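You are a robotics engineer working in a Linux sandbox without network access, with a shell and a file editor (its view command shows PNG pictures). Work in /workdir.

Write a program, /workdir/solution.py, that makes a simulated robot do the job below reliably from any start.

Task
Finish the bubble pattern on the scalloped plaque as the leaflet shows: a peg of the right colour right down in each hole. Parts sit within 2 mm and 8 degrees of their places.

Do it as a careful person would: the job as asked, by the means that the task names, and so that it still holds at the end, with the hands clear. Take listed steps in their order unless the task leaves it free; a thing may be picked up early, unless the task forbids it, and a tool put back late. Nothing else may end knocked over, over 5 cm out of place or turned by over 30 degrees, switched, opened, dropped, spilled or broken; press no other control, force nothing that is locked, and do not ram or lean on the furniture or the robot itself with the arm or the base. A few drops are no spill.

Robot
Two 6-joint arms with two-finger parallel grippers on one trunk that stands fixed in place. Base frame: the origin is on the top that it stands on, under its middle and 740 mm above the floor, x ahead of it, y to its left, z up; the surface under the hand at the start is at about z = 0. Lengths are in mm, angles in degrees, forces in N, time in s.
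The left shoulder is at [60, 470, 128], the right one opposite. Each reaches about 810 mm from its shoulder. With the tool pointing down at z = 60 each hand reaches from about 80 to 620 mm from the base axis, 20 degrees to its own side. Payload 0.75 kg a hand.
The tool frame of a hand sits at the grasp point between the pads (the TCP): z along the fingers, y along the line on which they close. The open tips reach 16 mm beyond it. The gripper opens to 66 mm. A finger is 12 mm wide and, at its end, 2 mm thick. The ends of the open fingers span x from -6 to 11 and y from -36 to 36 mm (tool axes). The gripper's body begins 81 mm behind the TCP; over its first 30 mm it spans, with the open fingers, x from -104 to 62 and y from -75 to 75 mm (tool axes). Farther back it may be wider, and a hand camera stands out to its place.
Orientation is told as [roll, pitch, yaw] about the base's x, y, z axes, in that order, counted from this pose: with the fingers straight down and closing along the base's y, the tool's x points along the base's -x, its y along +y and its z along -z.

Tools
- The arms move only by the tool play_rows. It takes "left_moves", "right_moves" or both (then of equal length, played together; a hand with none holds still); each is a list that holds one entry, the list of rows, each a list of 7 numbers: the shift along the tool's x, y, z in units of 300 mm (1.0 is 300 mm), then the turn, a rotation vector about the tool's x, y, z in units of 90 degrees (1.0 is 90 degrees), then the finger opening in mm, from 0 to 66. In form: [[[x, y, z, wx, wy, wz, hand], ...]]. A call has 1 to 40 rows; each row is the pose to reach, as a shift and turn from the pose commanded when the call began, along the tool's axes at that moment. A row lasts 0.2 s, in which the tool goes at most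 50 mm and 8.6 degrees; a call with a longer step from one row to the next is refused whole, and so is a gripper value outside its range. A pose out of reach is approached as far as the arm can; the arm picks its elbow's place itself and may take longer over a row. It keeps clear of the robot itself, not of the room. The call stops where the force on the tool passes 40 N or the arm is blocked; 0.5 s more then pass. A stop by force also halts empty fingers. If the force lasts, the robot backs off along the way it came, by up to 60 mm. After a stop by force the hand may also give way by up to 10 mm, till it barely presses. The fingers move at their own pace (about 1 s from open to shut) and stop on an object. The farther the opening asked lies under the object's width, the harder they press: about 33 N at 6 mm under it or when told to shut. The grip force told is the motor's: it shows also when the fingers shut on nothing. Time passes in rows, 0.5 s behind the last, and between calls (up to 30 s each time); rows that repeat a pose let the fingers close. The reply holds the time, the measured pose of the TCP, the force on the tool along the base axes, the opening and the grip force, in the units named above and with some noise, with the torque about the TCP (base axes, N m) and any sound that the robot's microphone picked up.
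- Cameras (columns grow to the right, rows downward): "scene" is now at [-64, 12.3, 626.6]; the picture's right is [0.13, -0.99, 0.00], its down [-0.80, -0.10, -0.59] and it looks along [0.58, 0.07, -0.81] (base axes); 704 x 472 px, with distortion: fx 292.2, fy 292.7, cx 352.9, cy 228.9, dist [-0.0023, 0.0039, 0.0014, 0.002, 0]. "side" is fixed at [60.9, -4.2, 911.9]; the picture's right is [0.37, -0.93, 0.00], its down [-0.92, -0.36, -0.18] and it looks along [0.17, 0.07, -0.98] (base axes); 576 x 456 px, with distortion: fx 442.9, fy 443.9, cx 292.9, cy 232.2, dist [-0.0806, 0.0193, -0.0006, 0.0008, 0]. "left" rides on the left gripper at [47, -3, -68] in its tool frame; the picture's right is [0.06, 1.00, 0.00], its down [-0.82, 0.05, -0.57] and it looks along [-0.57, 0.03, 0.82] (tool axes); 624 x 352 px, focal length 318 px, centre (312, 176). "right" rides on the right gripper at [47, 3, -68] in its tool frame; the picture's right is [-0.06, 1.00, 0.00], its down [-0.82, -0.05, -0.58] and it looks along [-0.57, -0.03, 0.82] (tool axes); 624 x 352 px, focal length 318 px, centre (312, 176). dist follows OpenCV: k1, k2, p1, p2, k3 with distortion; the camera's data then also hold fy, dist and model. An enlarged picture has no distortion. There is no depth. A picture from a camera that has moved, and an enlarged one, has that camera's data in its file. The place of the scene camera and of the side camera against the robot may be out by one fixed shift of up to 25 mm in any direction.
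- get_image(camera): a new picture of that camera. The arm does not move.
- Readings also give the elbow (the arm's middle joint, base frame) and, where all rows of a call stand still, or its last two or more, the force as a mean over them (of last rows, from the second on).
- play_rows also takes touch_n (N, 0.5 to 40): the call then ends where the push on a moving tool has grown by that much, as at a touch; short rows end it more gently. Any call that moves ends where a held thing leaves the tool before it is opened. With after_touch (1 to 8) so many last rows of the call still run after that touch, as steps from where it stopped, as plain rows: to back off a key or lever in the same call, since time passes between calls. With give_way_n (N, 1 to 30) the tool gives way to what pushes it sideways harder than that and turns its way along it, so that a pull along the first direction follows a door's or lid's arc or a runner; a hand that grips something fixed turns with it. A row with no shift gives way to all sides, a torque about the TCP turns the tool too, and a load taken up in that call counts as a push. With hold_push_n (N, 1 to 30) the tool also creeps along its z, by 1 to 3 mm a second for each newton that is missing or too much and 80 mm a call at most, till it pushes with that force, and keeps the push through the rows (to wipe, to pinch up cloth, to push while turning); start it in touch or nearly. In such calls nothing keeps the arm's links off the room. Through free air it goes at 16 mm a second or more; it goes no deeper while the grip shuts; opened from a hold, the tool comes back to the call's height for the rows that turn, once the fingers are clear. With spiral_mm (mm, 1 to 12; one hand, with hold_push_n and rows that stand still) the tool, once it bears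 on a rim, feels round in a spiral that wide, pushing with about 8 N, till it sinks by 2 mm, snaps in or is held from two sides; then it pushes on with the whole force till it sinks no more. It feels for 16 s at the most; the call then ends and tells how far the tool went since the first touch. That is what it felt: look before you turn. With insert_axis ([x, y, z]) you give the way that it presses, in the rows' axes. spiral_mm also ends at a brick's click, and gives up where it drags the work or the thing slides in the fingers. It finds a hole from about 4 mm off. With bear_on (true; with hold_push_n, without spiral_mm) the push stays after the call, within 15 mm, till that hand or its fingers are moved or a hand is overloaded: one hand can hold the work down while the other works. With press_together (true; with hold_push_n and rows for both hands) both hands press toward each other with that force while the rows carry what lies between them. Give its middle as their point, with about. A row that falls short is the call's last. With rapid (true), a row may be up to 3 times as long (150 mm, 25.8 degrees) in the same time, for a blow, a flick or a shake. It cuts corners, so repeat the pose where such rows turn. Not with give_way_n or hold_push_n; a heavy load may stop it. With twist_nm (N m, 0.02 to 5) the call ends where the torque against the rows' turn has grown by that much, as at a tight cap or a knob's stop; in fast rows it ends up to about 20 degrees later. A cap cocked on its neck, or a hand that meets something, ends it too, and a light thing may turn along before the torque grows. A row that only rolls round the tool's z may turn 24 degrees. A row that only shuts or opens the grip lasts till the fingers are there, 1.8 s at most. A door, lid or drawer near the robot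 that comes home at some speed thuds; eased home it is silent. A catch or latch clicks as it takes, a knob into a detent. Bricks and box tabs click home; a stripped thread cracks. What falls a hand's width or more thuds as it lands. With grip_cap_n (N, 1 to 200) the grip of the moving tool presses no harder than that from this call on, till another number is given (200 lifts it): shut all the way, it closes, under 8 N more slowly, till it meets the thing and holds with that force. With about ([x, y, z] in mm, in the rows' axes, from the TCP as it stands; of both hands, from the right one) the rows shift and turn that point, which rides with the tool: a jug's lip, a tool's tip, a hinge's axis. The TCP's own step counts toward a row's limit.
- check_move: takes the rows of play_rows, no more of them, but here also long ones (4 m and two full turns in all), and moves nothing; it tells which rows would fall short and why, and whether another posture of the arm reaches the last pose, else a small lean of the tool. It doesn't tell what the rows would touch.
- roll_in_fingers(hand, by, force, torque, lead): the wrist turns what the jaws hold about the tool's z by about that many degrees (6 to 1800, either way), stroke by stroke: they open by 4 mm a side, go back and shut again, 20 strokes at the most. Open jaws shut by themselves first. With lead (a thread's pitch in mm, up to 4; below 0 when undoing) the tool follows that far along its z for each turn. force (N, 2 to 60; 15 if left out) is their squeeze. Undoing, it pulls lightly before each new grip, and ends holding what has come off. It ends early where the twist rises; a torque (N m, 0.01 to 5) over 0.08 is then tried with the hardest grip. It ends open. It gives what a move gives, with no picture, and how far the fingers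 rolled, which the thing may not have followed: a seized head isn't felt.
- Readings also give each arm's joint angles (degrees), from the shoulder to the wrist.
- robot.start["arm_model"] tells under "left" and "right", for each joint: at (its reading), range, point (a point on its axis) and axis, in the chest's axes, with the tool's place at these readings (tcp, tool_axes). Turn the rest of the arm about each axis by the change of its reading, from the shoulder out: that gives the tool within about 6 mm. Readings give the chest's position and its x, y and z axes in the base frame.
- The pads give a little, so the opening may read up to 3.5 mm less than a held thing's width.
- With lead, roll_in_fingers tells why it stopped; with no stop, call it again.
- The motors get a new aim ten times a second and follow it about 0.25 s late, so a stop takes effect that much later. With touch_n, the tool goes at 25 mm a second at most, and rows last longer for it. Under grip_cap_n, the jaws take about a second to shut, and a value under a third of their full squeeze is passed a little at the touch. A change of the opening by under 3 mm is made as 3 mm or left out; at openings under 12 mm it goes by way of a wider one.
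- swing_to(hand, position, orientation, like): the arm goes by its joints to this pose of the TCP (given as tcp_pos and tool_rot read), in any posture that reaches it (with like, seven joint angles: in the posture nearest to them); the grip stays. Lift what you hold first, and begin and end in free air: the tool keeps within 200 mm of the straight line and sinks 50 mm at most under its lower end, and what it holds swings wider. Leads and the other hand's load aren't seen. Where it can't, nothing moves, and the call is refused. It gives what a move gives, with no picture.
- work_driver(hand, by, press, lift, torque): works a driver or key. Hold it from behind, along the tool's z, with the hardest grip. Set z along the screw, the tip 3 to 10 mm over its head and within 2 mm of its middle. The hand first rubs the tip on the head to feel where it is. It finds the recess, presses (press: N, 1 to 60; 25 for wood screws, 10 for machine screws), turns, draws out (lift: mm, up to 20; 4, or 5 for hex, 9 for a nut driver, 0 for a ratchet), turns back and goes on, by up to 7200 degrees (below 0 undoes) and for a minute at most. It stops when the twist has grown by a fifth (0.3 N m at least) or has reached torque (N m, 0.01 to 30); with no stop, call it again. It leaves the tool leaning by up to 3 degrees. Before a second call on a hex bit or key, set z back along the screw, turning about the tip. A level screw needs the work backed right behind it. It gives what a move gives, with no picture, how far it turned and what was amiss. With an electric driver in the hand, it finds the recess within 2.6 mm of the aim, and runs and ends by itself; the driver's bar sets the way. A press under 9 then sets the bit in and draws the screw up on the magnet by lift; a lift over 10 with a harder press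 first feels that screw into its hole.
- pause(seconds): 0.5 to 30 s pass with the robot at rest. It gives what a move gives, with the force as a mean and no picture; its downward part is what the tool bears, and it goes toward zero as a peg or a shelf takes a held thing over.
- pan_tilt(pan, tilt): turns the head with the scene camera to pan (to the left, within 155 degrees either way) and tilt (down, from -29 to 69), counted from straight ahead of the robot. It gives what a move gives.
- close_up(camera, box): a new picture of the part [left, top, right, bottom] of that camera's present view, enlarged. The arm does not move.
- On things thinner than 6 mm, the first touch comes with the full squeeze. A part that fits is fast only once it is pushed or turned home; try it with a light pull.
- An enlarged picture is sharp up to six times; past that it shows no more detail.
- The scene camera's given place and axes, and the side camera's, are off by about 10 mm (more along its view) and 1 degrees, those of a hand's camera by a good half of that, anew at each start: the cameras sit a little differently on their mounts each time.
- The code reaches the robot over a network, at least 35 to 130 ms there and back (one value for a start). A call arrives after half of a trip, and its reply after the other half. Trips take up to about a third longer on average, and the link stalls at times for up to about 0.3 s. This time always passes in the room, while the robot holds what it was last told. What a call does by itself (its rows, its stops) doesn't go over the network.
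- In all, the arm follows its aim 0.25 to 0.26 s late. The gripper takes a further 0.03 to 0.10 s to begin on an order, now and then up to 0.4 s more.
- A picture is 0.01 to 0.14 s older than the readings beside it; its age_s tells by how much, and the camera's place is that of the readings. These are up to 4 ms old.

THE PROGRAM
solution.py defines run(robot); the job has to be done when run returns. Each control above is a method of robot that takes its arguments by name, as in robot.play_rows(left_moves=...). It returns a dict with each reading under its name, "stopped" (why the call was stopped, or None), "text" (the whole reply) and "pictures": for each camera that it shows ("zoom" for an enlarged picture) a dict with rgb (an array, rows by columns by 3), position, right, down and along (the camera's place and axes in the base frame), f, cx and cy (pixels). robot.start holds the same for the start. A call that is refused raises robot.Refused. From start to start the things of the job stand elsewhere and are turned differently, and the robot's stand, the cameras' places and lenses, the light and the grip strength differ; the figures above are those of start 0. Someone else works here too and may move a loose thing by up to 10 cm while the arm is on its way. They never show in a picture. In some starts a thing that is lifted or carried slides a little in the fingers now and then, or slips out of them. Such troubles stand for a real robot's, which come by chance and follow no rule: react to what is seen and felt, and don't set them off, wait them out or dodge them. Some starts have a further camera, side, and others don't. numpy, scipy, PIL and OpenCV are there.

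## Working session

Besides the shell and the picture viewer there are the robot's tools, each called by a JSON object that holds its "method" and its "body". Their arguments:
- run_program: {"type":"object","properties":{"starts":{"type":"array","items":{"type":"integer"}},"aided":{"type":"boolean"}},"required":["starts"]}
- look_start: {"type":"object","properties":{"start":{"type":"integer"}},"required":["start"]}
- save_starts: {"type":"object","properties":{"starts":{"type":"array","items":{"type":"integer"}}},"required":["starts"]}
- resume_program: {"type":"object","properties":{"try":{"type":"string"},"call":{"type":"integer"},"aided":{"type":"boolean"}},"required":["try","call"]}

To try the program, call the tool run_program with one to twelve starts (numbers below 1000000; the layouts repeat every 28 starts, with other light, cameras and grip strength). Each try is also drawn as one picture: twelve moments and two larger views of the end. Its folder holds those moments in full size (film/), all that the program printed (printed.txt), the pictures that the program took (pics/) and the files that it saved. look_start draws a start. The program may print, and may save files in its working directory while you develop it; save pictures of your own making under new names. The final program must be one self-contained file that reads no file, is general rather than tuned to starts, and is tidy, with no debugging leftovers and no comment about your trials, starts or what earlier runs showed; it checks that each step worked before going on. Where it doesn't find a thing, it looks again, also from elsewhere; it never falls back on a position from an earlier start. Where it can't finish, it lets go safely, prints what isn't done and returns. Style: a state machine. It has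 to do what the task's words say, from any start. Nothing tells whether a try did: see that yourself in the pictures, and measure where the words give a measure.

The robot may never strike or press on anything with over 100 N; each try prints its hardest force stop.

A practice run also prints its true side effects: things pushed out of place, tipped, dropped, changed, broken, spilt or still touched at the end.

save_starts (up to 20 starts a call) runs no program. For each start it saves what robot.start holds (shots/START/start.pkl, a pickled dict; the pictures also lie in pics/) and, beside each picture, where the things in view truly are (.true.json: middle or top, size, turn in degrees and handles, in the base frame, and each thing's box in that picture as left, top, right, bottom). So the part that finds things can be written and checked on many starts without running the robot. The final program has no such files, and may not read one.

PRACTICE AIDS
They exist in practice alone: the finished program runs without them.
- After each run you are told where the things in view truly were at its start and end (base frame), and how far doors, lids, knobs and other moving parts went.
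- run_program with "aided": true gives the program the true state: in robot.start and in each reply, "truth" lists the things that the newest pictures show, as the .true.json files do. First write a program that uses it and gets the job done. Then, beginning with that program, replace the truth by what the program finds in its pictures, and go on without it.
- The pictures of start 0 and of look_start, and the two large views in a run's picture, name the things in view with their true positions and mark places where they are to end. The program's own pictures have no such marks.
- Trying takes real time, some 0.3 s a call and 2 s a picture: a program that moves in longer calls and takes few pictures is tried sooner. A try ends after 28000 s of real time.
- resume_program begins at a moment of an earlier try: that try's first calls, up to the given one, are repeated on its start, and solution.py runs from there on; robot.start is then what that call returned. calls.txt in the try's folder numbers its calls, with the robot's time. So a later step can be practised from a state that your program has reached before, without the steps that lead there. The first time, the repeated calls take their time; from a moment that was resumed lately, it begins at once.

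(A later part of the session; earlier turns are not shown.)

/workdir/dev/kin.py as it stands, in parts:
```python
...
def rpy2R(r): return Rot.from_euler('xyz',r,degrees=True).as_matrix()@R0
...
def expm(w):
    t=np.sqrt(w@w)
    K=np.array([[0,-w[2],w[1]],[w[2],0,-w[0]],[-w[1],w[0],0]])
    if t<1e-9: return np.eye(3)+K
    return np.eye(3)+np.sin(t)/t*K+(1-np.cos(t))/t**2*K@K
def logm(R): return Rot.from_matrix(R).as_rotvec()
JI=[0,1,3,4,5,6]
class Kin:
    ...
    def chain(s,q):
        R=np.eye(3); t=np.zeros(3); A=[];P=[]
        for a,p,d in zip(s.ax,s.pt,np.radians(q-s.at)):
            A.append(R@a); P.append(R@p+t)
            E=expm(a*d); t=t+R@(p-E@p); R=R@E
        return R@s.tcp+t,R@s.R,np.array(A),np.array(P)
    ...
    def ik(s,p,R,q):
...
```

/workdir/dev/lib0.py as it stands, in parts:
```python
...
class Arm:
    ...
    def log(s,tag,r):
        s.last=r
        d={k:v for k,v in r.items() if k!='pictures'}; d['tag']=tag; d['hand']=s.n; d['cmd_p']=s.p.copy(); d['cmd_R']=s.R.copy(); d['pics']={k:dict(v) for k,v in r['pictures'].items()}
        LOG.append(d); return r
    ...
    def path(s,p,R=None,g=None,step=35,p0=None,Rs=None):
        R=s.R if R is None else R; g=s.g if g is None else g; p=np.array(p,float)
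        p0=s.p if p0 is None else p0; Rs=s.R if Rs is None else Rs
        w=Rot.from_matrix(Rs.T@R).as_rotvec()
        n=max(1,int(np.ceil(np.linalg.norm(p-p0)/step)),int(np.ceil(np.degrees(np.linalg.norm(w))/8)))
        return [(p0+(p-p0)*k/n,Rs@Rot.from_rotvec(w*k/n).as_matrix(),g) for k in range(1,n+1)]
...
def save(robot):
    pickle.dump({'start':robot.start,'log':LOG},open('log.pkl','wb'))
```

```bash
cd /workdir; cat > dev/a2.py <<'E'
import pickle,sys; sys.path.insert(0,'dev')
from kin import *
np.set_printoptions(precision=2,suppress=True,linewidth=200)
D=pickle.load(open(sys.argv[1],'rb'))
K={h:Kin(D['start'],h) for h in('left','right')}
for d in D['log']:
    h=d['hand']
    if 't' not in d: continue
    q0=np.array(d[h+'_joint angles'])[JI]
    q=K[h].ik(np.array(d[h+'_tcp_pos']),rpy2R(d[h+'_tool_rot']),q0); qc=K[h].ik(d['cmd_p'],d['cmd_R'],q0)
    extra=[l for l in d['text'].split('\n') if not l.startswith(('t:','left_','right_','chest','head','left joints','right joints'))]
    print(d['t'],h[0],'q',q.round(0),'q-qc',q-qc,d['stopped'],extra)
E
python3 dev/a2.py runs/006_start4/log.pkl | cut -c1-330
```

```text
1.7 l q [ 15. -14. 106.  -0.  89.  15.] q-qc [ 0.31  0.98 -0.04 -0.04  0.1   0.2 ] None []
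3.3 r q [ 15. -14. 106.   0.  90.  15.] q-qc [0.3  1.08 0.01 0.01 0.15 0.1 ] None []
4.4 l q [ 15. -14. 106.  -0.  89.  15.] q-qc [ 0.3   0.92  0.09 -0.04  0.02  0.2 ] None []
6.6 l q [70. 26. 64.  0. 91. 70.] q-qc [-0.01  0.41  1.17 -0.01 -0.09 -0.42] None []
8.2 l q [75. 37. 48.  0. 97. 75.] q-qc [-0.1   0.61  1.01  0.   -0.07 -0.41] None []
9.9 l q [78. 36. 60.  0. 87. 78.] q-qc [-0.38  2.05  0.35 -0.04 -0.27 -0.58] None []
11.6 l q [73. 35. 69.  0. 79. 73.] q-qc [-0.06  1.68  0.62 -0.03 -0.12  0.14] None []
13.1 l q [71. 35. 73.  0. 73. 71.] q-qc [-0.15  0.92  0.74  0.06 -0.26 -0.07] None []
14.8 l q [75. 33. 71. -0. 79. 90.] q-qc [-0.02  1.87  0.94 -0.09 -0.   -0.09] None []
17.7 l q [ 64.  49.  42.  10. 113.  28.] q-qc [ 0.2   0.79  0.31 -0.08  0.27  0.33] None []
20.0 l q [79. 32. 75.  0. 74. 64.] q-qc [0.09 1.81 0.06 0.15 0.1  0.04] None []
22.3 l q [ 62.   2. 106.  18.  62.  50.] q-qc [-0.22  0.88  0.34  0.02  0.38 -0.1 ] None []
25.0 l q [ 77.  21.  81.   0.  79. 121.] q-qc [-0.37  0.31  1.12 -0.01  0.1  -0.61] None []
29.0 l q [ 62.  52.  28.  20. 123.  16.] q-qc [ 0.35  0.66  0.96 -0.34 -0.18  0.36] None []
31.7 l q [69. 31. 79.  0. 72. 55.] q-qc [-0.47  2.11 -0.16  0.25  0.17 -0.81] None []
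35.0 l q [ 71.  11.  95.  12.  67. 126.] q-qc [-0.13  1.68  0.03 -0.24  0.02 -0.26] None []
38.1 l q [73. 15. 89.  0. 77. 64.] q-qc [-0.31  0.45  0.86  0.24  0.03  0.31] None []
40.2 l q [ 71.  16. 103.  -8.  53.  87.] q-qc [ 0.12  1.17  0.31  0.36 -0.24 -0.69] None []
42.1 l q [74. 21. 77. -0. 83. 90.] q-qc [-0.54  0.62  0.56 -0.1   0.32 -0.56] None []
45.2 l q [74. 35. 71. -8. 96. 24.] q-qc [-0.22  0.76  0.27  0.05  0.32  0.19] None []
48.4 l q [76. 29. 70.  0. 83. 91.] q-qc [-0.34  2.11 -0.3   0.34  0.39 -0.26] None []
50.3 l q [ 72.  13. 100.   1.  55.  72.] q-qc [ 0.37  1.6  -0.2  -0.18  0.44  0.51] None []
52.2 l q [79. 30. 63.  0. 89. 81.] q-qc [-0.26  0.7   0.69  0.07  0.15 -0.28] None []
54.5 l q [ 76.  60.  26.  -6. 118.  45.] q-qc [ 0.21  0.91  0.6   0.19 -0.06  0.19] None []
56.6 l q [72. 31. 70.  0. 81. 59.] q-qc [ 0.39  2.23 -0.35 -0.02  0.46 -0.16] None []
58.7 l q [ 85.  24.  81. -19.  88.  57.] q-qc [-0.17  1.63  0.17  0.3  -0.15  0.2 ] None []
60.6 l q [75. 24. 83.  0. 74. 49.] q-qc [ 0.07  1.13  0.02  0.01 -0.09  0.15] None []
63.3 l q [ 77.  24.  82. -12.  76.   2.] q-qc [-0.32  0.95  0.14  0.18  0.13  0.37] None []
67.5 l q [ 77.  34.  70.  -0.  78. 103.] q-qc [-0.24  0.24  1.28 -0.08 -0.06 -0.25] None []
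72.4 l q [ 67.  18.  91.   2.  61. -53.] q-qc [ 0.16  1.81  0.3   0.02 -0.13  0.09] None []
74.1 l q [ 68.  14.  93.  -0.  75. -52.] q-qc [-0.63  1.69  0.03 -0.25 -0.25 -0.31] None []
79.2 l q [ 61.   8. 104.  28.  56.  76.] q-qc [-0.28  1.52  0.33 -0.15 -0.32 -0.4 ] None []
81.9 l q [76. 16. 96.  0. 69. 65.] q-qc [-0.19  0.25  0.8   0.1   0.19  0.32] None []
85.2 l q [ 82.  32.  60. -20. 102.  -3.] q-qc [-0.42  0.81  0.57  0.35 -0.01  0.47] None []
89.3 l q [73. 34. 65.  0. 83. 92.] q-qc [ 0.3   2.33 -0.57  0.07  0.34 -0.22] None []
93.4 l q [ 68.  54.  29.   3. 120. -19.] q-qc [-0.21  0.76  0.69  0.09 -0.16  0.4 ] None []
96.5 l q [69. 32. 52.  0. 98. 68.] q-qc [-0.6   2.1   0.21  0.46 -0.19 -0.76] None []
98.4 l q [ 15. -14. 106.   0.  89.  15.] q-qc [0.27 0.93 0.03 0.06 0.06 0.26] None []
100.3 r q [72. 33. 52.  0. 96. 71.] q-qc [ 0.08  0.72  0.64  0.08  0.25 -0.52] None []
101.9 r q [ 75.  43.  37.   0. 101.  75.] q-qc [ 0.09  0.53  1.16  0.05 -0.33 -0.2 ] None []
103.7 r q [78. 41. 50.  0. 91. 78.] q-qc [ 0.18  2.55 -0.24  0.03 -0.05 -0.03] None []
105.6 r q [79. 25. 84.  0. 73. 79.] q-qc [-0.16  2.01 -0.05  0.    0.08 -0.27] None []
107.7 r q [72. 51. 43.  0. 87. 72.] q-qc [0.29 0.66 0.66 0.08 0.08 0.58] None []
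110.6 r q [80. 24. 74. -0. 83. 20.] q-qc [-0.3   1.46  0.73 -0.02 -0.48  0.3 ] None []
112.5 r q [63. 19. 89. 24. 72. -3.] q-qc [ 0.05  2.17 -0.78 -0.47  0.46  0.64] None []
116.6 r q [ 75.  57.  12.   0. 113. 132.] q-qc [-0.29  0.08  2.32  0.3  -1.04 -3.2 ] None ['right hand out of reach, approached as far as the arm can: row 16 (row 16: the arm is stretched; short by 4.0 mm and 3.0 degrees)']
121.2 r q [ 56.  -0. 110.  17.  59. -18.] q-qc [-2.11  2.25  0.05  1.61 -0.01 -5.71] None []
124.1 r q [ 65.  22.  89.   0.  70. -54.] q-qc [-1.2   0.31  1.44  0.41 -1.05 -3.48] None []
129.6 r q [ 80.  36.  54. -10.  99. 119.] q-qc [-0.41 -1.54  4.81 -0.32 -2.99 -3.01] None []
134.5 r q [ 71.  44.  50.  -0.  87. -31.] q-qc [ 0.02 -0.15  2.47  0.01 -1.38 -2.59] None []
136.4 r q [ 74.  22.  89. -18.  67. -34.] q-qc [-0.92  0.74  2.04  0.56 -2.34 -2.85] None []
140.6 r q [76. 28. 78.  0. 74. 66.] q-qc [-0.61 -0.01  2.59  0.09 -1.77 -3.62] None []
142.1 r q [ 76.  59.  19.   4. 119.  49.] q-qc [-0.18  0.76 -0.13 -0.81 -2.11 -0.35] None ['right hand out of reach, approached as far as the arm can: row 4 (row 4: joint 5 at its end (1 is at the shoulder); short by 7.0 mm and 3.0 degrees)']
144.6 r q [68. 21. 81. -0. 78. -2.] q-qc [-0.36 -1.35  6.36 -0.4  -5.23 -0.45] None []
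146.9 r q [ 67.  41.  60.  19.  95. -25.] q-qc [-0.4  -3.44  8.51 -1.13 -5.5  -2.79] None []
151.4 r q [ 78.  21.  93.  -1.  65. 109.] q-qc [-0.5  -1.21  6.47 -0.7  -5.88 -1.15] None []
153.7 r q [ 76.   2. 110.  -3.  46.  76.] q-qc [-0.14 -1.61  6.01 -0.73 -5.06 -0.1 ] None []
155.8 r q [78. 18. 91. -1. 70. 57.] q-qc [-0.37 -2.69  7.24 -0.63 -5.66 -0.43] None []
159.2 r q [ 80.  14. 101.  -9.  43. 137.] q-qc [-0.49 -0.99  5.87 -1.26 -5.29  0.12] None []
162.3 r q [71. 19. 83. -0. 76. 58.] q-qc [-0.25 -3.14  7.63 -0.17 -5.54 -1.  ] None []
165.1 r q [ 73.  30.  69.  12.  83. 108.] q-qc [-0.54 -3.65  8.55 -0.56 -5.51 -2.55] None []
166.8 r q [ 71.  24.  76.   0.  80. 104.] q-qc [-0.39 -2.57  8.18  0.03 -5.92 -0.89] None []
169.9 r q [ 70.  64.  14.  18. 119.  28.] q-qc [-0.73  0.7  -1.35  0.18 -2.14  7.13] None ['right hand out of reach, approached as far as the arm can: row 12 (row 12: the arm is stretched; short by 9.0 mm and 8.0 degrees)']
173.3 r q [ 82.  27.  72.  -3.  81. 105.] q-qc [ 1.68 -2.83  8.97 -3.14 -6.16  8.43] None []
177.0 r q [71. 12. 95.  8. 62.  0.] q-qc [ 2.25 -4.5   9.39 -4.18 -7.33  8.85] None []
178.9 r q [71. 28. 80. -3. 70. -2.] q-qc [ 0.6  -5.99 11.69 -2.58 -7.    8.12] None []
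181.4 r q [ 75.  17. 101.   9.  52.  41.] q-qc [ 1.91 -2.84  7.64 -4.41 -7.29  8.82] None []
183.3 r q [77. 28. 77. -3. 75. 38.] q-qc [ 0.71 -5.11 10.71 -3.03 -6.62  8.72] None []
185.2 r q [ 85.  15. 101. -24.  67.  42.] q-qc [ 2.75 -0.71  5.17 -3.58 -0.53 11.86] None []
188.9 r q [ 77.  25.  75.  -3.  79. 117.] q-qc [ 1.7  -5.21 10.43 -3.09 -6.17  8.26] None []
194.1 r q [ 85.  30.  74. -29.  81. -18.] q-qc [ 1.14 -1.12  6.31 -2.83 -0.46 10.45] None []
197.8 r q [75. 27. 60. -3. 93. 81.] q-qc [ 1.66 -7.16 15.66 -3.01 -8.67  7.32] None []
199.7 r q [ 15. -14. 106.  -0.  90.  15.] q-qc [ 0.32  1.09 -0.02 -0.26  0.25  0.62] None []
```

```bash
cd /workdir; cat > dev/vis0.py <<'E'
import numpy as np, cv2
from scipy import ndimage as ndi
def cam_of(p):
    R=np.array([p['right'],p['down'],p['along']],float).T
    u,_,vt=np.linalg.svd(R); return u@vt,np.array(p['position'],float),np.array([[p['f'],0,p['cx']],[0,p.get('fy',p['f']),p['cy']],[0,0,1.]])
def blobs(rgb,k=45):
    f=cv2.GaussianBlur(rgb.astype(np.float32),(0,0),0.7)+4
    sm=cv2.GaussianBlur(f,(0,0),1.2)
    bg=cv2.morphologyEx(sm,cv2.MORPH_CLOSE,cv2.getStructuringElement(cv2.MORPH_RECT,(k,k)))
    r=f/bg; d=1-r.min(2)
    m=ndi.binary_fill_holes(d>0.36).astype(np.uint8)
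    n,lab,st,cen=cv2.connectedComponentsWithStats(m,connectivity=4)
    out=[]; H,W=m.shape
    for i in range(1,n):
        x,y,w,h,a=st[i]
        if a<10 or max(w,h)>k*1.2 or x<=1 or y<=1 or x+w>=W-1 or y+h>=H-1: continue
        ys,xs=np.nonzero(lab[y:y+h,x:x+w]==i)
        C=np.cov(xs,ys)+np.eye(2)/12; ev=np.linalg.eigvalsh(C)
        fill=a/(4*np.pi*np.sqrt(ev[0]*ev[1]))
        if fill<0.96 or ev[1]>9*ev[0]: continue
        c=np.median(r[y+ys,x+xs],0)
        if c.max()<0.42 and c.max()-c.min()<0.16: t=0
        elif c[0]>0.6 and c[2]<0.6*c[0] and c[1]>0.5*c[0]: t=3
        elif c[0]<0.7*c[1]: t=1
        elif c[1]<0.8*c[2] : t=2
        else: t=-1
        out.append((cen[i][0]+0.5,cen[i][1]+0.5,t,a,*c))
    return np.array(out).reshape(-1,7)
def backproj(R,c,K,uv,z):
    d=np.c_[(uv[:,0]-K[0,2])/K[0,0],(uv[:,1]-K[1,2])/K[1,1],np.ones(len(uv))]@R.T
    return c+d*((z-c[2])/d[:,2])[:,None]
E
cat > dev/a3.py <<'E'
import sys,json; sys.path.insert(0,'dev')
from vis0 import *
from PIL import Image
np.set_printoptions(precision=2,suppress=True,linewidth=200)
f='runs/004_start0/pics/010_zoom'
p=json.load(open(f+'.json')); im=np.array(Image.open(f+'.png').convert('RGB'))
B=blobs(im,31); R,c,K=cam_of(p); X=backproj(R,c,K,B[:,:2],18)
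yel=X[B[:,2]==3]; c0=np.median(yel,0); yel=yel[np.linalg.norm(yel-c0,axis=1)<120]
A=np.c_[2*yel[:,:2],np.ones(len(yel))]; s=np.linalg.lstsq(A,(yel[:,:2]**2).sum(1),rcond=None)[0]; c0=s[:2]; print(c0,np.sqrt(s[2]+c0@c0),len(yel))
a=np.radians(8); Rz=np.array([[np.cos(a),-np.sin(a)],[np.sin(a),np.cos(a)]])
L=(X[:,:2]-c0)@Rz
keep=np.linalg.norm(L,axis=1)<104
M=np.c_[L,B[:,2]][keep]; o=np.lexsort((np.arctan2(M[:,1],M[:,0]),M[:,2])); M=M[o]
for m,b in zip(M,B[keep][o]): print(m,np.hypot(*m[:2]).round(1),np.degrees(np.arctan2(m[1],m[0])).round(1),b[3:])
np.save('dev/M0.npy',M)
E
python3 dev/a3.py
```

```text
[366.41  53.63] 87.57367396959422 16
[-74.66 -22.08   0.  ] 77.9 -163.5 [233.     0.29   0.26   0.24]
[-30.75 -28.59   0.  ] 42.0 -137.1 [204.     0.28   0.27   0.24]
[  4.94 -14.65   0.  ] 15.5 -71.4 [183.     0.25   0.25   0.22]
[11.18 52.95  0.  ] 54.1 78.1 [187.     0.26   0.24   0.22]
[-18.27  76.48   0.  ] 78.6 103.4 [203.     0.28   0.26   0.23]
[-9.85 20.99  0.  ] 23.2 115.1 [197.     0.28   0.26   0.23]
[-63.34  79.77   0.  ] 101.9 128.5 [235.     0.31   0.28   0.25]
[-40.69  45.58   0.  ] 61.1 131.8 [216.     0.28   0.26   0.24]
[-81.14  30.34   0.  ] 86.6 159.5 [239.     0.3    0.26   0.23]
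[-45.36   7.32   0.  ] 45.9 170.8 [213.     0.28   0.26   0.24]
[-46.86 -38.4    1.  ] 60.6 -140.7 [60.    0.36  0.71  0.73]
[-68.18 -69.42   1.  ] 97.3 -134.5 [52.    0.36  0.71  0.73]
[  4.03 101.54   1.  ] 101.6 87.7 [45.    0.38  0.72  0.74]
[-22.28  97.09   1.  ] 99.6 102.9 [60.    0.37  0.72  0.74]
[-44.12  77.02   1.  ] 88.8 119.8 [61.    0.37  0.73  0.74]
[-60.97  44.7    1.  ] 75.6 143.8 [67.    0.38  0.71  0.74]
[-63.53   1.54   1.  ] 63.6 178.6 [63.    0.36  0.71  0.74]
[-87.82 -39.32   2.  ] 96.2 -155.9 [75.    0.47  0.31  0.68]
[-100.5     9.65    2.  ] 101.0 174.5 [82.    0.46  0.32  0.69]
[-54.35 -70.16   3.  ] 88.8 -127.8 [226.     0.95   0.81   0.27]
[-27.23 -65.6    3.  ] 71.0 -112.5 [207.     0.95   0.82   0.27]
[ -2.45 -53.57   3.  ] 53.6 -92.6 [197.     0.94   0.82   0.27]
[ 17.85 -34.94   3.  ] 39.2 -62.9 [186.     0.94   0.81   0.27]
[ 32.08 -11.43   3.  ] 34.1 -19.6 [181.     0.94   0.81   0.27]
[103.5   -3.47   3.  ] 103.6 -1.9 [78.    0.85  0.73  0.3 ]
[39.02 15.21  3.  ] 41.9 21.3 [177.     0.93   0.81   0.27]
[38.11 42.78  3.  ] 57.3 48.3 [182.     0.94   0.81   0.27]
[29.59 69.    3.  ] 75.1 66.8 [189.     0.94   0.82   0.28]
[14.   91.89  3.  ] 92.9 81.3 [193.     0.95   0.82   0.28]
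```

```bash
cd /workdir; sed -i 's/c0=np.median(yel,0); yel=yel\[np.linalg.norm(yel-c0,axis=1)<120\]/c0=np.median(X[B[:,2]==0],0); yel=yel[np.linalg.norm(yel-c0,axis=1)<110]/' dev/a3.py; python3 dev/a3.py | cut -c1-70
```

```text
[306.    72.27] 96.9036997914499 20
[-58.97 -41.83   0.  ] 72.3 -144.6 [259.     0.31   0.27   0.24]
[-17.43 -48.95   0.  ] 52.0 -109.6 [233.     0.29   0.26   0.24]
[ 26.47 -55.45   0.  ] 61.5 -64.5 [204.     0.28   0.27   0.24]
[ 11.87 -19.54   0.  ] 22.9 -58.7 [213.     0.28   0.26   0.24]
[ 62.17 -41.52   0.  ] 74.8 -33.7 [183.     0.25   0.25   0.22]
[47.38 -5.87  0.  ] 47.7 -7.1 [197.     0.28   0.26   0.23]
[68.41 26.08  0.  ] 73.2 20.9 [187.     0.26   0.24   0.22]
[16.53 18.71  0.  ] 25.0 48.5 [216.     0.28   0.26   0.24]
[38.96 49.62  0.  ] 63.1 51.9 [203.     0.28   0.26   0.23]
[-6.12 52.9   0.  ] 53.3 96.6 [235.     0.31   0.28   0.25]
[-50.21  51.     0.  ] 71.6 134.6 [261.     0.3    0.25   0.21]
[-23.92   3.47   0.  ] 24.2 171.7 [239.     0.3    0.26   0.23]
[-61.96   5.47   0.  ] 62.2 175.0 [263.     0.32   0.27   0.24]
[-96.84  -1.65   1.  ] 96.9 -179.0 [71.    0.37  0.73  0.74]
[-92.19 -28.93   1.  ] 96.6 -162.6 [72.    0.38  0.74  0.76]
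[-80.05 -53.93   1.  ] 96.5 -146.0 [68.    0.36  0.73  0.75]
[-61.41 -74.49   1.  ] 96.5 -129.5 [60.    0.36  0.71  0.73]
[-37.62 -89.05   1.  ] 96.7 -112.9 [59.    0.39  0.72  0.73]
[ -6.3  -25.32   1.  ] 26.1 -104.0 [63.    0.36  0.71  0.74]
[-10.95 -96.29   1.  ] 96.9 -96.5 [52.    0.36  0.71  0.73]
[ 10.36 -65.27   1.  ] 66.1 -81.0 [60.    0.36  0.71  0.73]
[61.26 74.67  1.  ] 96.6 50.6 [45.    0.38  0.72  0.74]
[34.95 70.22  1.  ] 78.4 63.5 [60.    0.37  0.72  0.74]
[13.11 50.15  1.  ] 51.8 75.4 [61.    0.37  0.73  0.74]
[11.04 96.28  1.  ] 96.9 83.5 [54.    0.36  0.73  0.76]
[-16.37  95.83   1.  ] 97.2 99.7 [59.    0.37  0.73  0.75]
[-3.74 17.83  1.  ] 18.2 101.8 [67.    0.38  0.71  0.74]
[-42.68  87.61   1.  ] 97.5 116.0 [63.    0.39  0.74  0.75]
[-65.46  72.18   1.  ] 97.4 132.2 [66.    0.37  0.74  0.76]
[-82.84  51.06   1.  ] 97.3 148.4 [71.    0.39  0.74  0.76]
[-93.59  25.73   1.  ] 97.1 164.6 [73.    0.36  0.74  0.75]
[-43.27 -17.22   2.  ] 46.6 -158.3 [82.    0.46  0.32  0.69]
[-30.59 -66.19   2.  ] 72.9 -114.8 [75.    0.47  0.31  0.68]
[-13.68  74.54   2.  ] 75.8 100.4 [77.    0.46  0.33  0.69]
[-26.58  55.66   2.  ] 61.7 115.5 [79.    0.46  0.31  0.69]
[-39.5   23.88   2.  ] 46.2 148.8 [81.    0.45  0.32  0.69]
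[-95.49 -15.48   3.  ] 96.7 -170.8 [295.     0.97   0.82   0.32]
[-86.97 -41.89   3.  ] 96.5 -154.3 [285.     0.97   0.82   0.31]
[-71.43 -64.89   3.  ] 96.5 -137.7 [270.     0.97   0.82   0.29]
[-50.01 -82.58   3.  ] 96.5 -121.2 [255.     0.97   0.81   0.28]
[-24.54 -93.61   3.  ] 96.8 -104.7 [241.     0.95   0.81   0.27]
[  2.87 -97.03   3.  ] 97.1 -88.3 [226.     0.95   0.81   0.27]
[ 29.99 -92.47   3.  ] 97.2 -72.0 [207.     0.95   0.82   0.27]
[ 54.78 -80.44   3.  ] 97.3 -55.7 [197.     0.94   0.82   0.27]
[ 75.07 -61.81   3.  ] 97.2 -39.5 [186.     0.94   0.81   0.27]
[ 89.31 -38.3    3.  ] 97.2 -23.2 [181.     0.94   0.81   0.27]
[ 96.24 -11.66   3.  ] 96.9 -6.9 [177.     0.93   0.81   0.27]
[95.34 15.91  3.  ] 96.7 9.5 [182.     0.94   0.81   0.27]
[86.82 42.13  3.  ] 96.5 25.9 [189.     0.94   0.82   0.28]
[71.23 65.02  3.  ] 96.4 42.4 [193.     0.95   0.82   0.28]
[49.89 82.67  3.  ] 96.6 58.9 [209.     0.95   0.81   0.28]
[24.64 93.58  3.  ] 96.8 75.3 [222.     0.96   0.82   0.29]
[-2.74 97.02  3.  ] 97.1 91.6 [241.     0.96   0.82   0.29]
[-29.87  92.55   3.  ] 97.3 107.9 [257.     0.96   0.82   0.3 ]
[-54.54  80.7    3.  ] 97.4 124.1 [274.     0.97   0.82   0.32]
[-74.88  62.24   3.  ] 97.4 140.3 [290.     0.97   0.82   0.33]
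[-89.16  38.74   3.  ] 97.2 156.5 [294.     0.98   0.82   0.34]
[-96.21  12.1    3.  ] 97.0 172.8 [299.     0.98   0.82   0.33]
```

```bash
cd /workdir; cat > dev/a4.py <<'E'
import sys,json,pickle; sys.path.insert(0,'dev')
from vis0 import *; from kin import *
from scipy.optimize import least_squares
np.set_printoptions(precision=2,suppress=True,linewidth=200)
M0=np.load('dev/M0.npy')
inner=M0[np.hypot(M0[:,0],M0[:,1])<90]
ang=np.radians(9.4+np.arange(22)*360/22); ang2=ang+np.pi/22
P=np.vstack([np.c_[inner[:,:2],np.where(inner[:,2]==0,0,0.7)],np.c_[96.9*np.cos(ang),96.9*np.sin(ang),np.ones(22)*1.3],np.c_[96.9*np.cos(ang2),96.9*np.sin(ang2),np.ones(22)*0.7]])
TY=np.r_[inner[:,2],[3]*22,[1]*22].astype(int)
def project(R,c,K,X):
    Y=(X-c)@R; return Y[:,:2]/Y[:,2:]*[K[0,0],K[1,1]]+K[:2,2]
def pnp(R,c,K,X,uv):
    f=lambda x:(project(R@expm(x[:3]),c+x[3:]*100,K,X)-uv).ravel()
    s=least_squares(f,np.zeros(6),loss='soft_l1',f_scale=0.7); return R@expm(s.x[:3]),c+s.x[3:]*100
def match(R,c,K,B,tol):
    u=project(R,c,K,P); z=(P-c)@R[:,2]
    D=np.linalg.norm(u[None]-B[:,None,:2],axis=2)+1e3*(TY[None]!=B[:,2:3])+1e3*(z<20)[None]
    j=D.argmin(1); ok=D.min(1)<tol*K[0,0]/z[j]; return np.nonzero(ok)[0],j[ok]
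views=[]
for run in sys.argv[1:]:
    D=pickle.load(open(f'runs/{run}/log.pkl','rb')); T=[t for t in D['start']['truth'] if 'scallop' in t['name']][0]
    Rp=expm(np.array([0,0,np.radians(T['yaw']+90)])); tp=np.array([*T['centre'][:2],18.]); last=None
    for d in D['log']:
        if 't' in d: last=d
        h=d['hand']
        if h not in d['pics']: continue
        p=d['pics'][h]; R,c,K=cam_of(p); Rn,cn=R,c; R=Rp.T@R; c=Rp.T@(c-tp)
        B=blobs(p['rgb'],61); B=B[B[:,2]>=0]
        if len(B)<6: continue
        X=backproj(R,c,K,B[:,:2],0); best=None
        for i in np.nonzero(B[:,2]==0)[0]:
            for j in np.nonzero(TY==0)[0]:
                s=P[j]-X[i]
                if np.linalg.norm(s)>35: continue
                a,b=match(R,c+s,K,B,7)
                if best is None or len(a)>best[0]: best=(len(a),s)
        if best is None or best[0]<6: continue
        c=c+best[1]
        for tol in (7,6,4,2,1.5):
            a,b=match(R,c,K,B,tol)
            if len(a)<6: break
            R,c=pnp(R,c,K,P[b],B[a,:2])
        else:
            e=project(R,c,K,P[b])-B[a,:2]
            if len(a)>=12: views.append(dict(run=run,h=h,R=R,c=c,K=K,idx=b,uv=B[a,:2],area=B[a,3],Rn=Rn,cn=cn,Rp=Rp,tp=tp,d={k:v for k,v in last.items() if k!='pics'}))
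            print(run,h,len(B),len(a),np.sqrt((e**2).mean()).round(2),'dc',Rp@c+tp-cn,'dR',np.degrees(logm(Rp@R@Rn.T)))
pickle.dump((P,TY,views),open('dev/views.pkl','wb'))
E
time python3 dev/a4.py 006_start4 006_start16 | awk 'NR%3==0'
```

```text
006_start4 left 32 24 0.69 dc [ 2.54 -3.13  0.87] dR [ 1.54 -4.72 -1.44]
006_start4 left 22 22 0.48 dc [-0.17 -6.95 -0.06] dR [ 2.4  -4.24 -0.25]
006_start4 left 18 17 0.45 dc [ 2.42 -2.4   0.67] dR [ 1.55 -4.83 -1.43]
006_start4 left 20 19 0.35 dc [-1.59 -1.76 -1.97] dR [ 2.3  -5.04 -1.73]
006_start4 left 30 21 0.46 dc [ 0.84 -2.26 -0.3 ] dR [ 1.51 -5.38 -1.24]
006_start4 left 24 20 0.59 dc [ 0.87 -0.66 -0.11] dR [ 1.28 -4.57 -2.3 ]
006_start4 left 29 21 0.58 dc [ 2.15 -3.94  0.58] dR [ 1.67 -4.85 -1.3 ]
006_start4 left 19 16 0.49 dc [ 0.45 -7.61  6.42] dR [ 1.39 -4.5  -1.58]
006_start4 left 28 28 0.49 dc [-1.21 -6.3   8.18] dR [ 2.33 -4.11 -1.66]
006_start4 left 37 23 0.38 dc [-2.65 -8.14  6.79] dR [ 0.69 -4.85 -0.3 ]
006_start4 right 34 25 0.43 dc [ 1.26 -1.74 -3.78] dR [-1.99 -4.11  1.46]
006_start4 right 16 15 0.71 dc [ 0.13 -5.38 -3.16] dR [-1.46 -4.42  2.55]
006_start4 right 30 21 0.42 dc [-8.44 -5.74 -2.17] dR [-1.23 -4.14  0.87]
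006_start4 right 19 9 0.32 dc [-2.85 -3.7  -2.23] dR [-2.15 -4.65  2.42]
006_start4 right 26 26 0.52 dc [ 5.25 -7.05 -2.28] dR [-1.54 -3.92  3.4 ]
006_start4 right 28 28 0.38 dc [ 5.32  4.64 -3.1 ] dR [-2.2  -3.6   2.99]
006_start4 right 29 27 0.4 dc [ 8.94 -7.8  -1.9 ] dR [-1.14 -3.8   3.67]
006_start4 right 24 24 0.47 dc [-3.39 -8.21 -5.25] dR [-1.86 -4.2   2.81]
006_start4 right 26 21 0.4 dc [ 1.19 -8.88 -2.34] dR [-1.15 -4.11  2.89]
006_start4 right 29 28 0.43 dc [ 8.36 -7.79 -3.58] dR [-1.36 -3.36  4.15]
006_start4 right 31 20 0.45 dc [-1.3  -7.65 -2.56] dR [-1.51 -4.05  3.02]
006_start16 left 36 32 0.33 dc [5.97 3.12 1.25] dR [0.89 1.07 0.77]
006_start16 left 26 25 0.4 dc [5.06 0.21 1.07] dR [0.35 1.17 1.08]
006_start16 left 28 24 0.47 dc [ 0.23 -2.39  1.47] dR [0.29 1.06 1.48]
006_start16 left 23 23 0.43 dc [4.28 3.86 0.72] dR [0.92 1.44 1.33]
006_start16 left 25 25 0.5 dc [ 3.55 -1.   -0.41] dR [-0.45  1.65  1.22]
006_start16 left 17 17 0.61 dc [ 2.79 -2.67  1.18] dR [0.49 1.13 1.62]
006_start16 left 34 20 0.44 dc [ 1.79  2.29 -0.03] dR [1.08 0.56 1.78]
006_start16 left 17 17 0.45 dc [ 3.49 -1.89  0.44] dR [0.3  1.3  1.64]
006_start16 left 29 29 0.42 dc [ 2.77 -2.32  0.57] dR [-0.13  1.68  1.19]
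006_start16 left 25 24 0.73 dc [ 3.41 -0.71  1.51] dR [0.3 1.1 1.4]
006_start16 left 19 19 0.56 dc [ 2.83 -0.69  0.85] dR [-0.34  1.45  1.06]
006_start16 right 30 30 0.42 dc [-1.9  -0.45  1.83] dR [1.48 2.3  0.71]
006_start16 right 29 29 0.32 dc [-1.82 -0.31  2.61] dR [2.43 1.99 0.98]
006_start16 right 20 18 0.33 dc [ 0.17  1.64 -0.88] dR [1.94 1.92 1.22]
006_start16 right 21 17 0.31 dc [ 1.43 -1.26  0.24] dR [0.32 2.26 0.96]
006_start16 right 28 25 0.65 dc [-2.16  0.7   2.44] dR [1.94 2.15 0.97]
006_start16 right 25 20 0.62 dc [-4.62  0.72  4.7 ] dR [2.36 2.04 2.71]
006_start16 right 19 19 0.27 dc [ 1.38  1.8  -1.48] dR [2.3  2.11 1.4 ]
006_start16 right 21 21 0.65 dc [-0.1  -1.21 -2.54] dR [2.7  2.32 1.36]
006_start16 right 22 21 0.54 dc [0.12 3.89 0.47] dR [2.39 1.   0.89]
006_start16 right 26 25 0.33 dc [-0.29  0.22  0.16] dR [2.53 1.96 0.98]
real	0m9.564s
user	0m9.186s
sys	0m0.675s
```

```bash
cd /workdir; cat > dev/a5.py <<'E'
import sys,json,pickle; sys.path.insert(0,'dev')
from vis0 import *; from kin import *
from scipy.optimize import least_squares
np.set_printoptions(precision=2,suppress=True,linewidth=200)
P,TY,V=pickle.load(open('dev/views.pkl','rb'))
def project(R,c,K,X):
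    Y=(X-c)@R; return Y[:,:2]/Y[:,2:]*[K[0,0],K[1,1]]+K[:2,2]
ni=len(P)-44
def build(x):
    xy=x[:2*ni].reshape(-1,2); zs=x[2*ni:2*ni+2]; r2,a1,a2=x[2*ni+2:2*ni+5]
    ang=np.radians(9.4+np.arange(22)*360/22); ang2=ang+np.pi/22+a2
    return np.vstack([np.c_[xy,np.where(TY[:ni]==0,0,zs[0])],np.c_[97*np.cos(ang),97*np.sin(ang),np.ones(22)*zs[1]],np.c_[r2*np.cos(ang2),r2*np.sin(ang2),np.ones(22)*zs[0]]])
x0=np.r_[P[:ni,:2].ravel(),0.7,1.3,97,0,0]; n0=len(x0)
RH=5.0
th=np.linspace(0,2*np.pi,16,endpoint=False); circ=np.c_[np.cos(th),np.sin(th),0*th]
def cen(R,c,K,X,rad):
    Y=((X[:,None]+circ[None]*rad[:,None,None])-c)@R; u=Y[...,:2]/Y[...,2:]*[K[0,0],K[1,1]]+K[:2,2]
    v=np.roll(u,-1,1); cr=u[...,0]*v[...,1]-u[...,1]*v[...,0]
    return ((u+v)*cr[...,None]).sum(1)/(3*cr.sum(1))[:,None], np.abs(cr.sum(1))/2*(np.pi/(8*np.sin(np.pi/8)))
RAD=np.array([5,2.5,2.5,5.])[TY]
def res(x):
    Q=build(x[:n0]); o=[]
    for k,v in enumerate(V):
        y=x[n0+6*k:n0+6*k+6]; o.append((cen(v['R']@expm(y[:3]),v['c']+y[3:]*100,v['K'],Q[v['idx']],RAD[v['idx']])[0]-v['uv']).ravel())
    return np.concatenate(o)
from scipy.sparse import lil_matrix
S=lil_matrix((sum(2*len(v['idx']) for v in V),n0+6*len(V))); r=0
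for k,v in enumerate(V):
    n=2*len(v['idx']); S[r:r+n,:n0]=1; S[r:r+n,n0+6*k:n0+6*k+6]=1; r+=n
s=least_squares(res,np.r_[x0,np.zeros(6*len(V))],jac_sparsity=S,loss='soft_l1',f_scale=0.4,x_scale='jac',max_nfev=30)
print(np.sqrt((s.fun**2).mean()),np.median(np.abs(s.fun)),s.x[2*ni:n0]); Q=build(s.x[:n0]); print(np.c_[Q[:ni],TY[:ni]])
rr={t:[] for t in range(4)}
for k,v in enumerate(V):
    y=s.x[n0+6*k:n0+6*k+6]; v['R']=v['R']@expm(y[:3]); v['c']=v['c']+y[3:]*100
    a=cen(v['R'],v['c'],v['K'],Q[v['idx']],RAD[v['idx']])[1]
    for i,q in zip(v['idx'],np.sqrt(v['area']/a)*RAD[v['idx']]): rr[TY[i]].append(q)
print({t:(np.median(r).round(2),np.std(r).round(2)) for t,r in rr.items()})
pickle.dump((Q,TY,V),open('dev/views2.pkl','wb'))
E
time python3 dev/a5.py
cat > dev/a6.py <<'E'
import sys,json,pickle; sys.path.insert(0,'dev')
from vis0 import *; from kin import *
from scipy.optimize import least_squares
np.set_printoptions(precision=2,suppress=True,linewidth=200)
P,TY,V=pickle.load(open('dev/views2.pkl','rb'))
for run in sorted({v['run'] for v in V}):
  D=pickle.load(open(f'runs/{run}/log.pkl','rb'))
  for h in('left','right'):
    W=[v for v in V if v['run']==run and v['h']==h]; K=Kin(D['start'],h)
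    for v in W:
        d=v['d']; v['q']=K.ik(np.array(d[h+'_tcp_pos']),rpy2R(d[h+'_tool_rot']),np.array(d[h+'_joint angles'])[JI])
    p0,Rt=K.fk(W[0]['q']); Rm=Rt.T@W[0]['Rn']; cm=Rt.T@(W[0]['cn']-p0)
    for v in W:
        v['q']=K.ik(v['cn']-v['Rn']@Rm.T@cm,v['Rn']@Rm.T,v['q'])
        p,R,A,Pj=K.chain(v['q'])
        pts=[(Pj[1]+Pj[2])/2,(Pj[2]+Pj[4])/2,(Pj[4]+p)/2-R[:,2]*20]; ms=[0.8,0.8,0.9]
        v['g']=np.array([sum(m*np.cross(x-Pj[j],[0,0,-9.81e-3])@A[j] for k,(m,x) in enumerate(zip(ms,pts)) if j<=[1,3,5][k]) for j in range(6)])
    def model(x,v):
        p,R=K.fk(v['q']+x[:6]+x[16:22]*v['g']); Rc=R@Rm@expm(np.radians(x[6:9])); c=p+R@(cm+x[9:12])
        Rp=v['Rp']@expm(np.array([0,0,np.radians(x[14])])); tp=v['tp']+[x[12],x[13],0]
        Rv=Rp@v['R']; cv=Rp@v['c']*(1+x[15]/100)+tp
        pt=np.array([0,0,100.])
        return np.r_[(cv+Rv@pt)-(c+Rc@pt),np.degrees(logm(Rv@Rc.T))]
    for flex in (0,1):
        def res(x): return np.r_[np.concatenate([model(x,v)/[.3,.3,.3,.15,.15,.15] for v in W]),x[:6]/3,x[6:9]/1,x[9:12]/5,x[12:15]/.4,x[15]/1,x[16:22]/(1 if flex else 1e-4)]
        s=least_squares(res,np.zeros(22),loss='soft_l1'); E=np.array([model(s.x,v) for v in W])
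        print(run,h,len(W),'rms',E.std(0),'\n  dq',s.x[:6],'cam',s.x[6:12],'pl',s.x[12:16],'flex',s.x[16:22])
    if len(sys.argv)>1:
      for v,e in zip(W,E): print(v['q'].round(0),e, np.linalg.solve(K.jac(v['q']),np.r_[e[:3],np.radians(e[3:])]))
print(Rm,cm)
E
python3 dev/a6.py
```

```text
0.1989289964196556 0.07342964368145033 [ 0.1   0.19 97.01  0.    0.  ]
[[-59.35 -42.06   0.     0.  ]
 [-17.79 -49.15   0.     0.  ]
 [ 26.15 -55.62   0.     0.  ]
 [ 11.87 -19.77   0.     0.  ]
 [ 62.06 -41.66   0.     0.  ]
 [ 47.45  -5.96   0.     0.  ]
 [ 68.88  26.04   0.     0.  ]
 [ 16.74  18.45   0.     0.  ]
 [ 39.58  49.54   0.     0.  ]
 [ -5.69  52.71   0.     0.  ]
 [-49.97  50.74   0.     0.  ]
 [-23.98   3.23   0.     0.  ]
 [-62.     5.09   0.     0.  ]
 [ -6.52 -25.49   0.1    1.  ]
 [  9.82 -65.49   0.1    1.  ]
 [ 35.63  70.21   0.1    1.  ]
 [ 13.36  49.99   0.1    1.  ]
 [ -3.67  17.6    0.1    1.  ]
 [-43.57 -17.52   0.1    2.  ]
 [-31.19 -66.38   0.1    2.  ]
 [-13.21  74.34   0.1    2.  ]
 [-26.35  55.43   0.1    2.  ]
 [-39.41  23.56   0.1    2.  ]]
{0: (np.float64(5.07), np.float64(0.2)), 1: (np.float64(2.61), np.float64(0.19)), 2: (np.float64(2.91), np.float64(0.14)), 3: (np.float64(5.21), np.float64(0.24))}
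006_start16 left 32 rms [0.32 0.51 0.46 0.08 0.07 0.12] 
  dq [-0.48  0.22 -0.31  1.06  1.26 -0.59] cam [-0.2   0.19  0.12 -3.75  2.83 -0.33] pl [-0.11  1.1  -1.34 -0.27] flex [ 0.  0.  0. -0.  0.  0.]
006_start16 left 32 rms [0.31 0.48 0.36 0.09 0.11 0.1 ] 
  dq [-0.45  0.35 -1.67  0.98  1.12 -0.56] cam [-0.18  0.19  0.11 -3.78  2.79 -1.15] pl [-0.1   0.73 -1.34 -0.36] flex [-0.   -0.    0.37 -0.74 -0.22  0.  ]
006_start16 right 32 rms [0.37 0.72 1.06 0.26 0.11 0.1 ] 
  dq [-0.33 -0.02 -0.15  2.76 -0.89 -1.34] cam [ 0.13 -0.13 -0.27  0.05  0.05  1.58] pl [ 0.14  2.93 -0.72 -0.33] flex [ 0.  0.  0. -0.  0. -0.]
006_start16 right 32 rms [0.35 0.7  1.01 0.3  0.1  0.08] 
  dq [-0.37 -0.4  -0.71  2.74 -1.06 -1.31] cam [ 0.12 -0.14 -0.27  0.12  0.07  1.2 ] pl [ 0.14  2.18 -0.8  -0.33] flex [-0.    0.04  0.23 -0.52 -0.22 -0.  ]
006_start4 left 32 rms [0.29 0.39 0.24 0.09 0.12 0.09] 
  dq [ 1.26  0.26 -0.28 -4.98  0.71 -0.07] cam [-0.13 -0.25 -0.14 -2.29 -0.46 -4.35] pl [-0.09  4.36 -1.03  0.09] flex [ 0.  0. -0. -0. -0.  0.]
006_start4 left 32 rms [0.25 0.31 0.22 0.11 0.15 0.07] 
  dq [ 1.25  0.21  0.26 -4.96  0.58 -0.04] cam [-0.16 -0.24 -0.14 -2.19 -0.5  -5.04] pl [-0.09  4.49 -0.98  0.2 ] flex [ 0.    0.01 -0.11 -0.65 -0.31  0.  ]
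006_start4 right 31 rms [0.64 1.47 1.26 0.24 0.18 0.19] 
  dq [ 1.14 -0.1   0.45 -4.23  0.17  0.33] cam [ 0.   -0.06  0.14 -3.81 -5.24 -0.42] pl [-0.21 -2.77 -1.58 -0.16] flex [-0.  0. -0. -0. -0.  0.]
006_start4 right 31 rms [0.62 1.4  1.27 0.23 0.2  0.18] 
  dq [ 1.13 -0.4   1.48 -4.23  0.04  0.34] cam [-0.   -0.08  0.13 -3.67 -5.33 -1.07] pl [-0.21 -3.4  -1.6   0.05] flex [-0.    0.03 -0.22 -0.41 -0.38  0.  ]
[[-0.06 -0.82 -0.57]
 [ 1.   -0.05 -0.03]
 [-0.   -0.57  0.82]] [ 46.25   2.8  -67.76]
real	0m17.645s
user	0m17.571s
sys	0m0.186s
```

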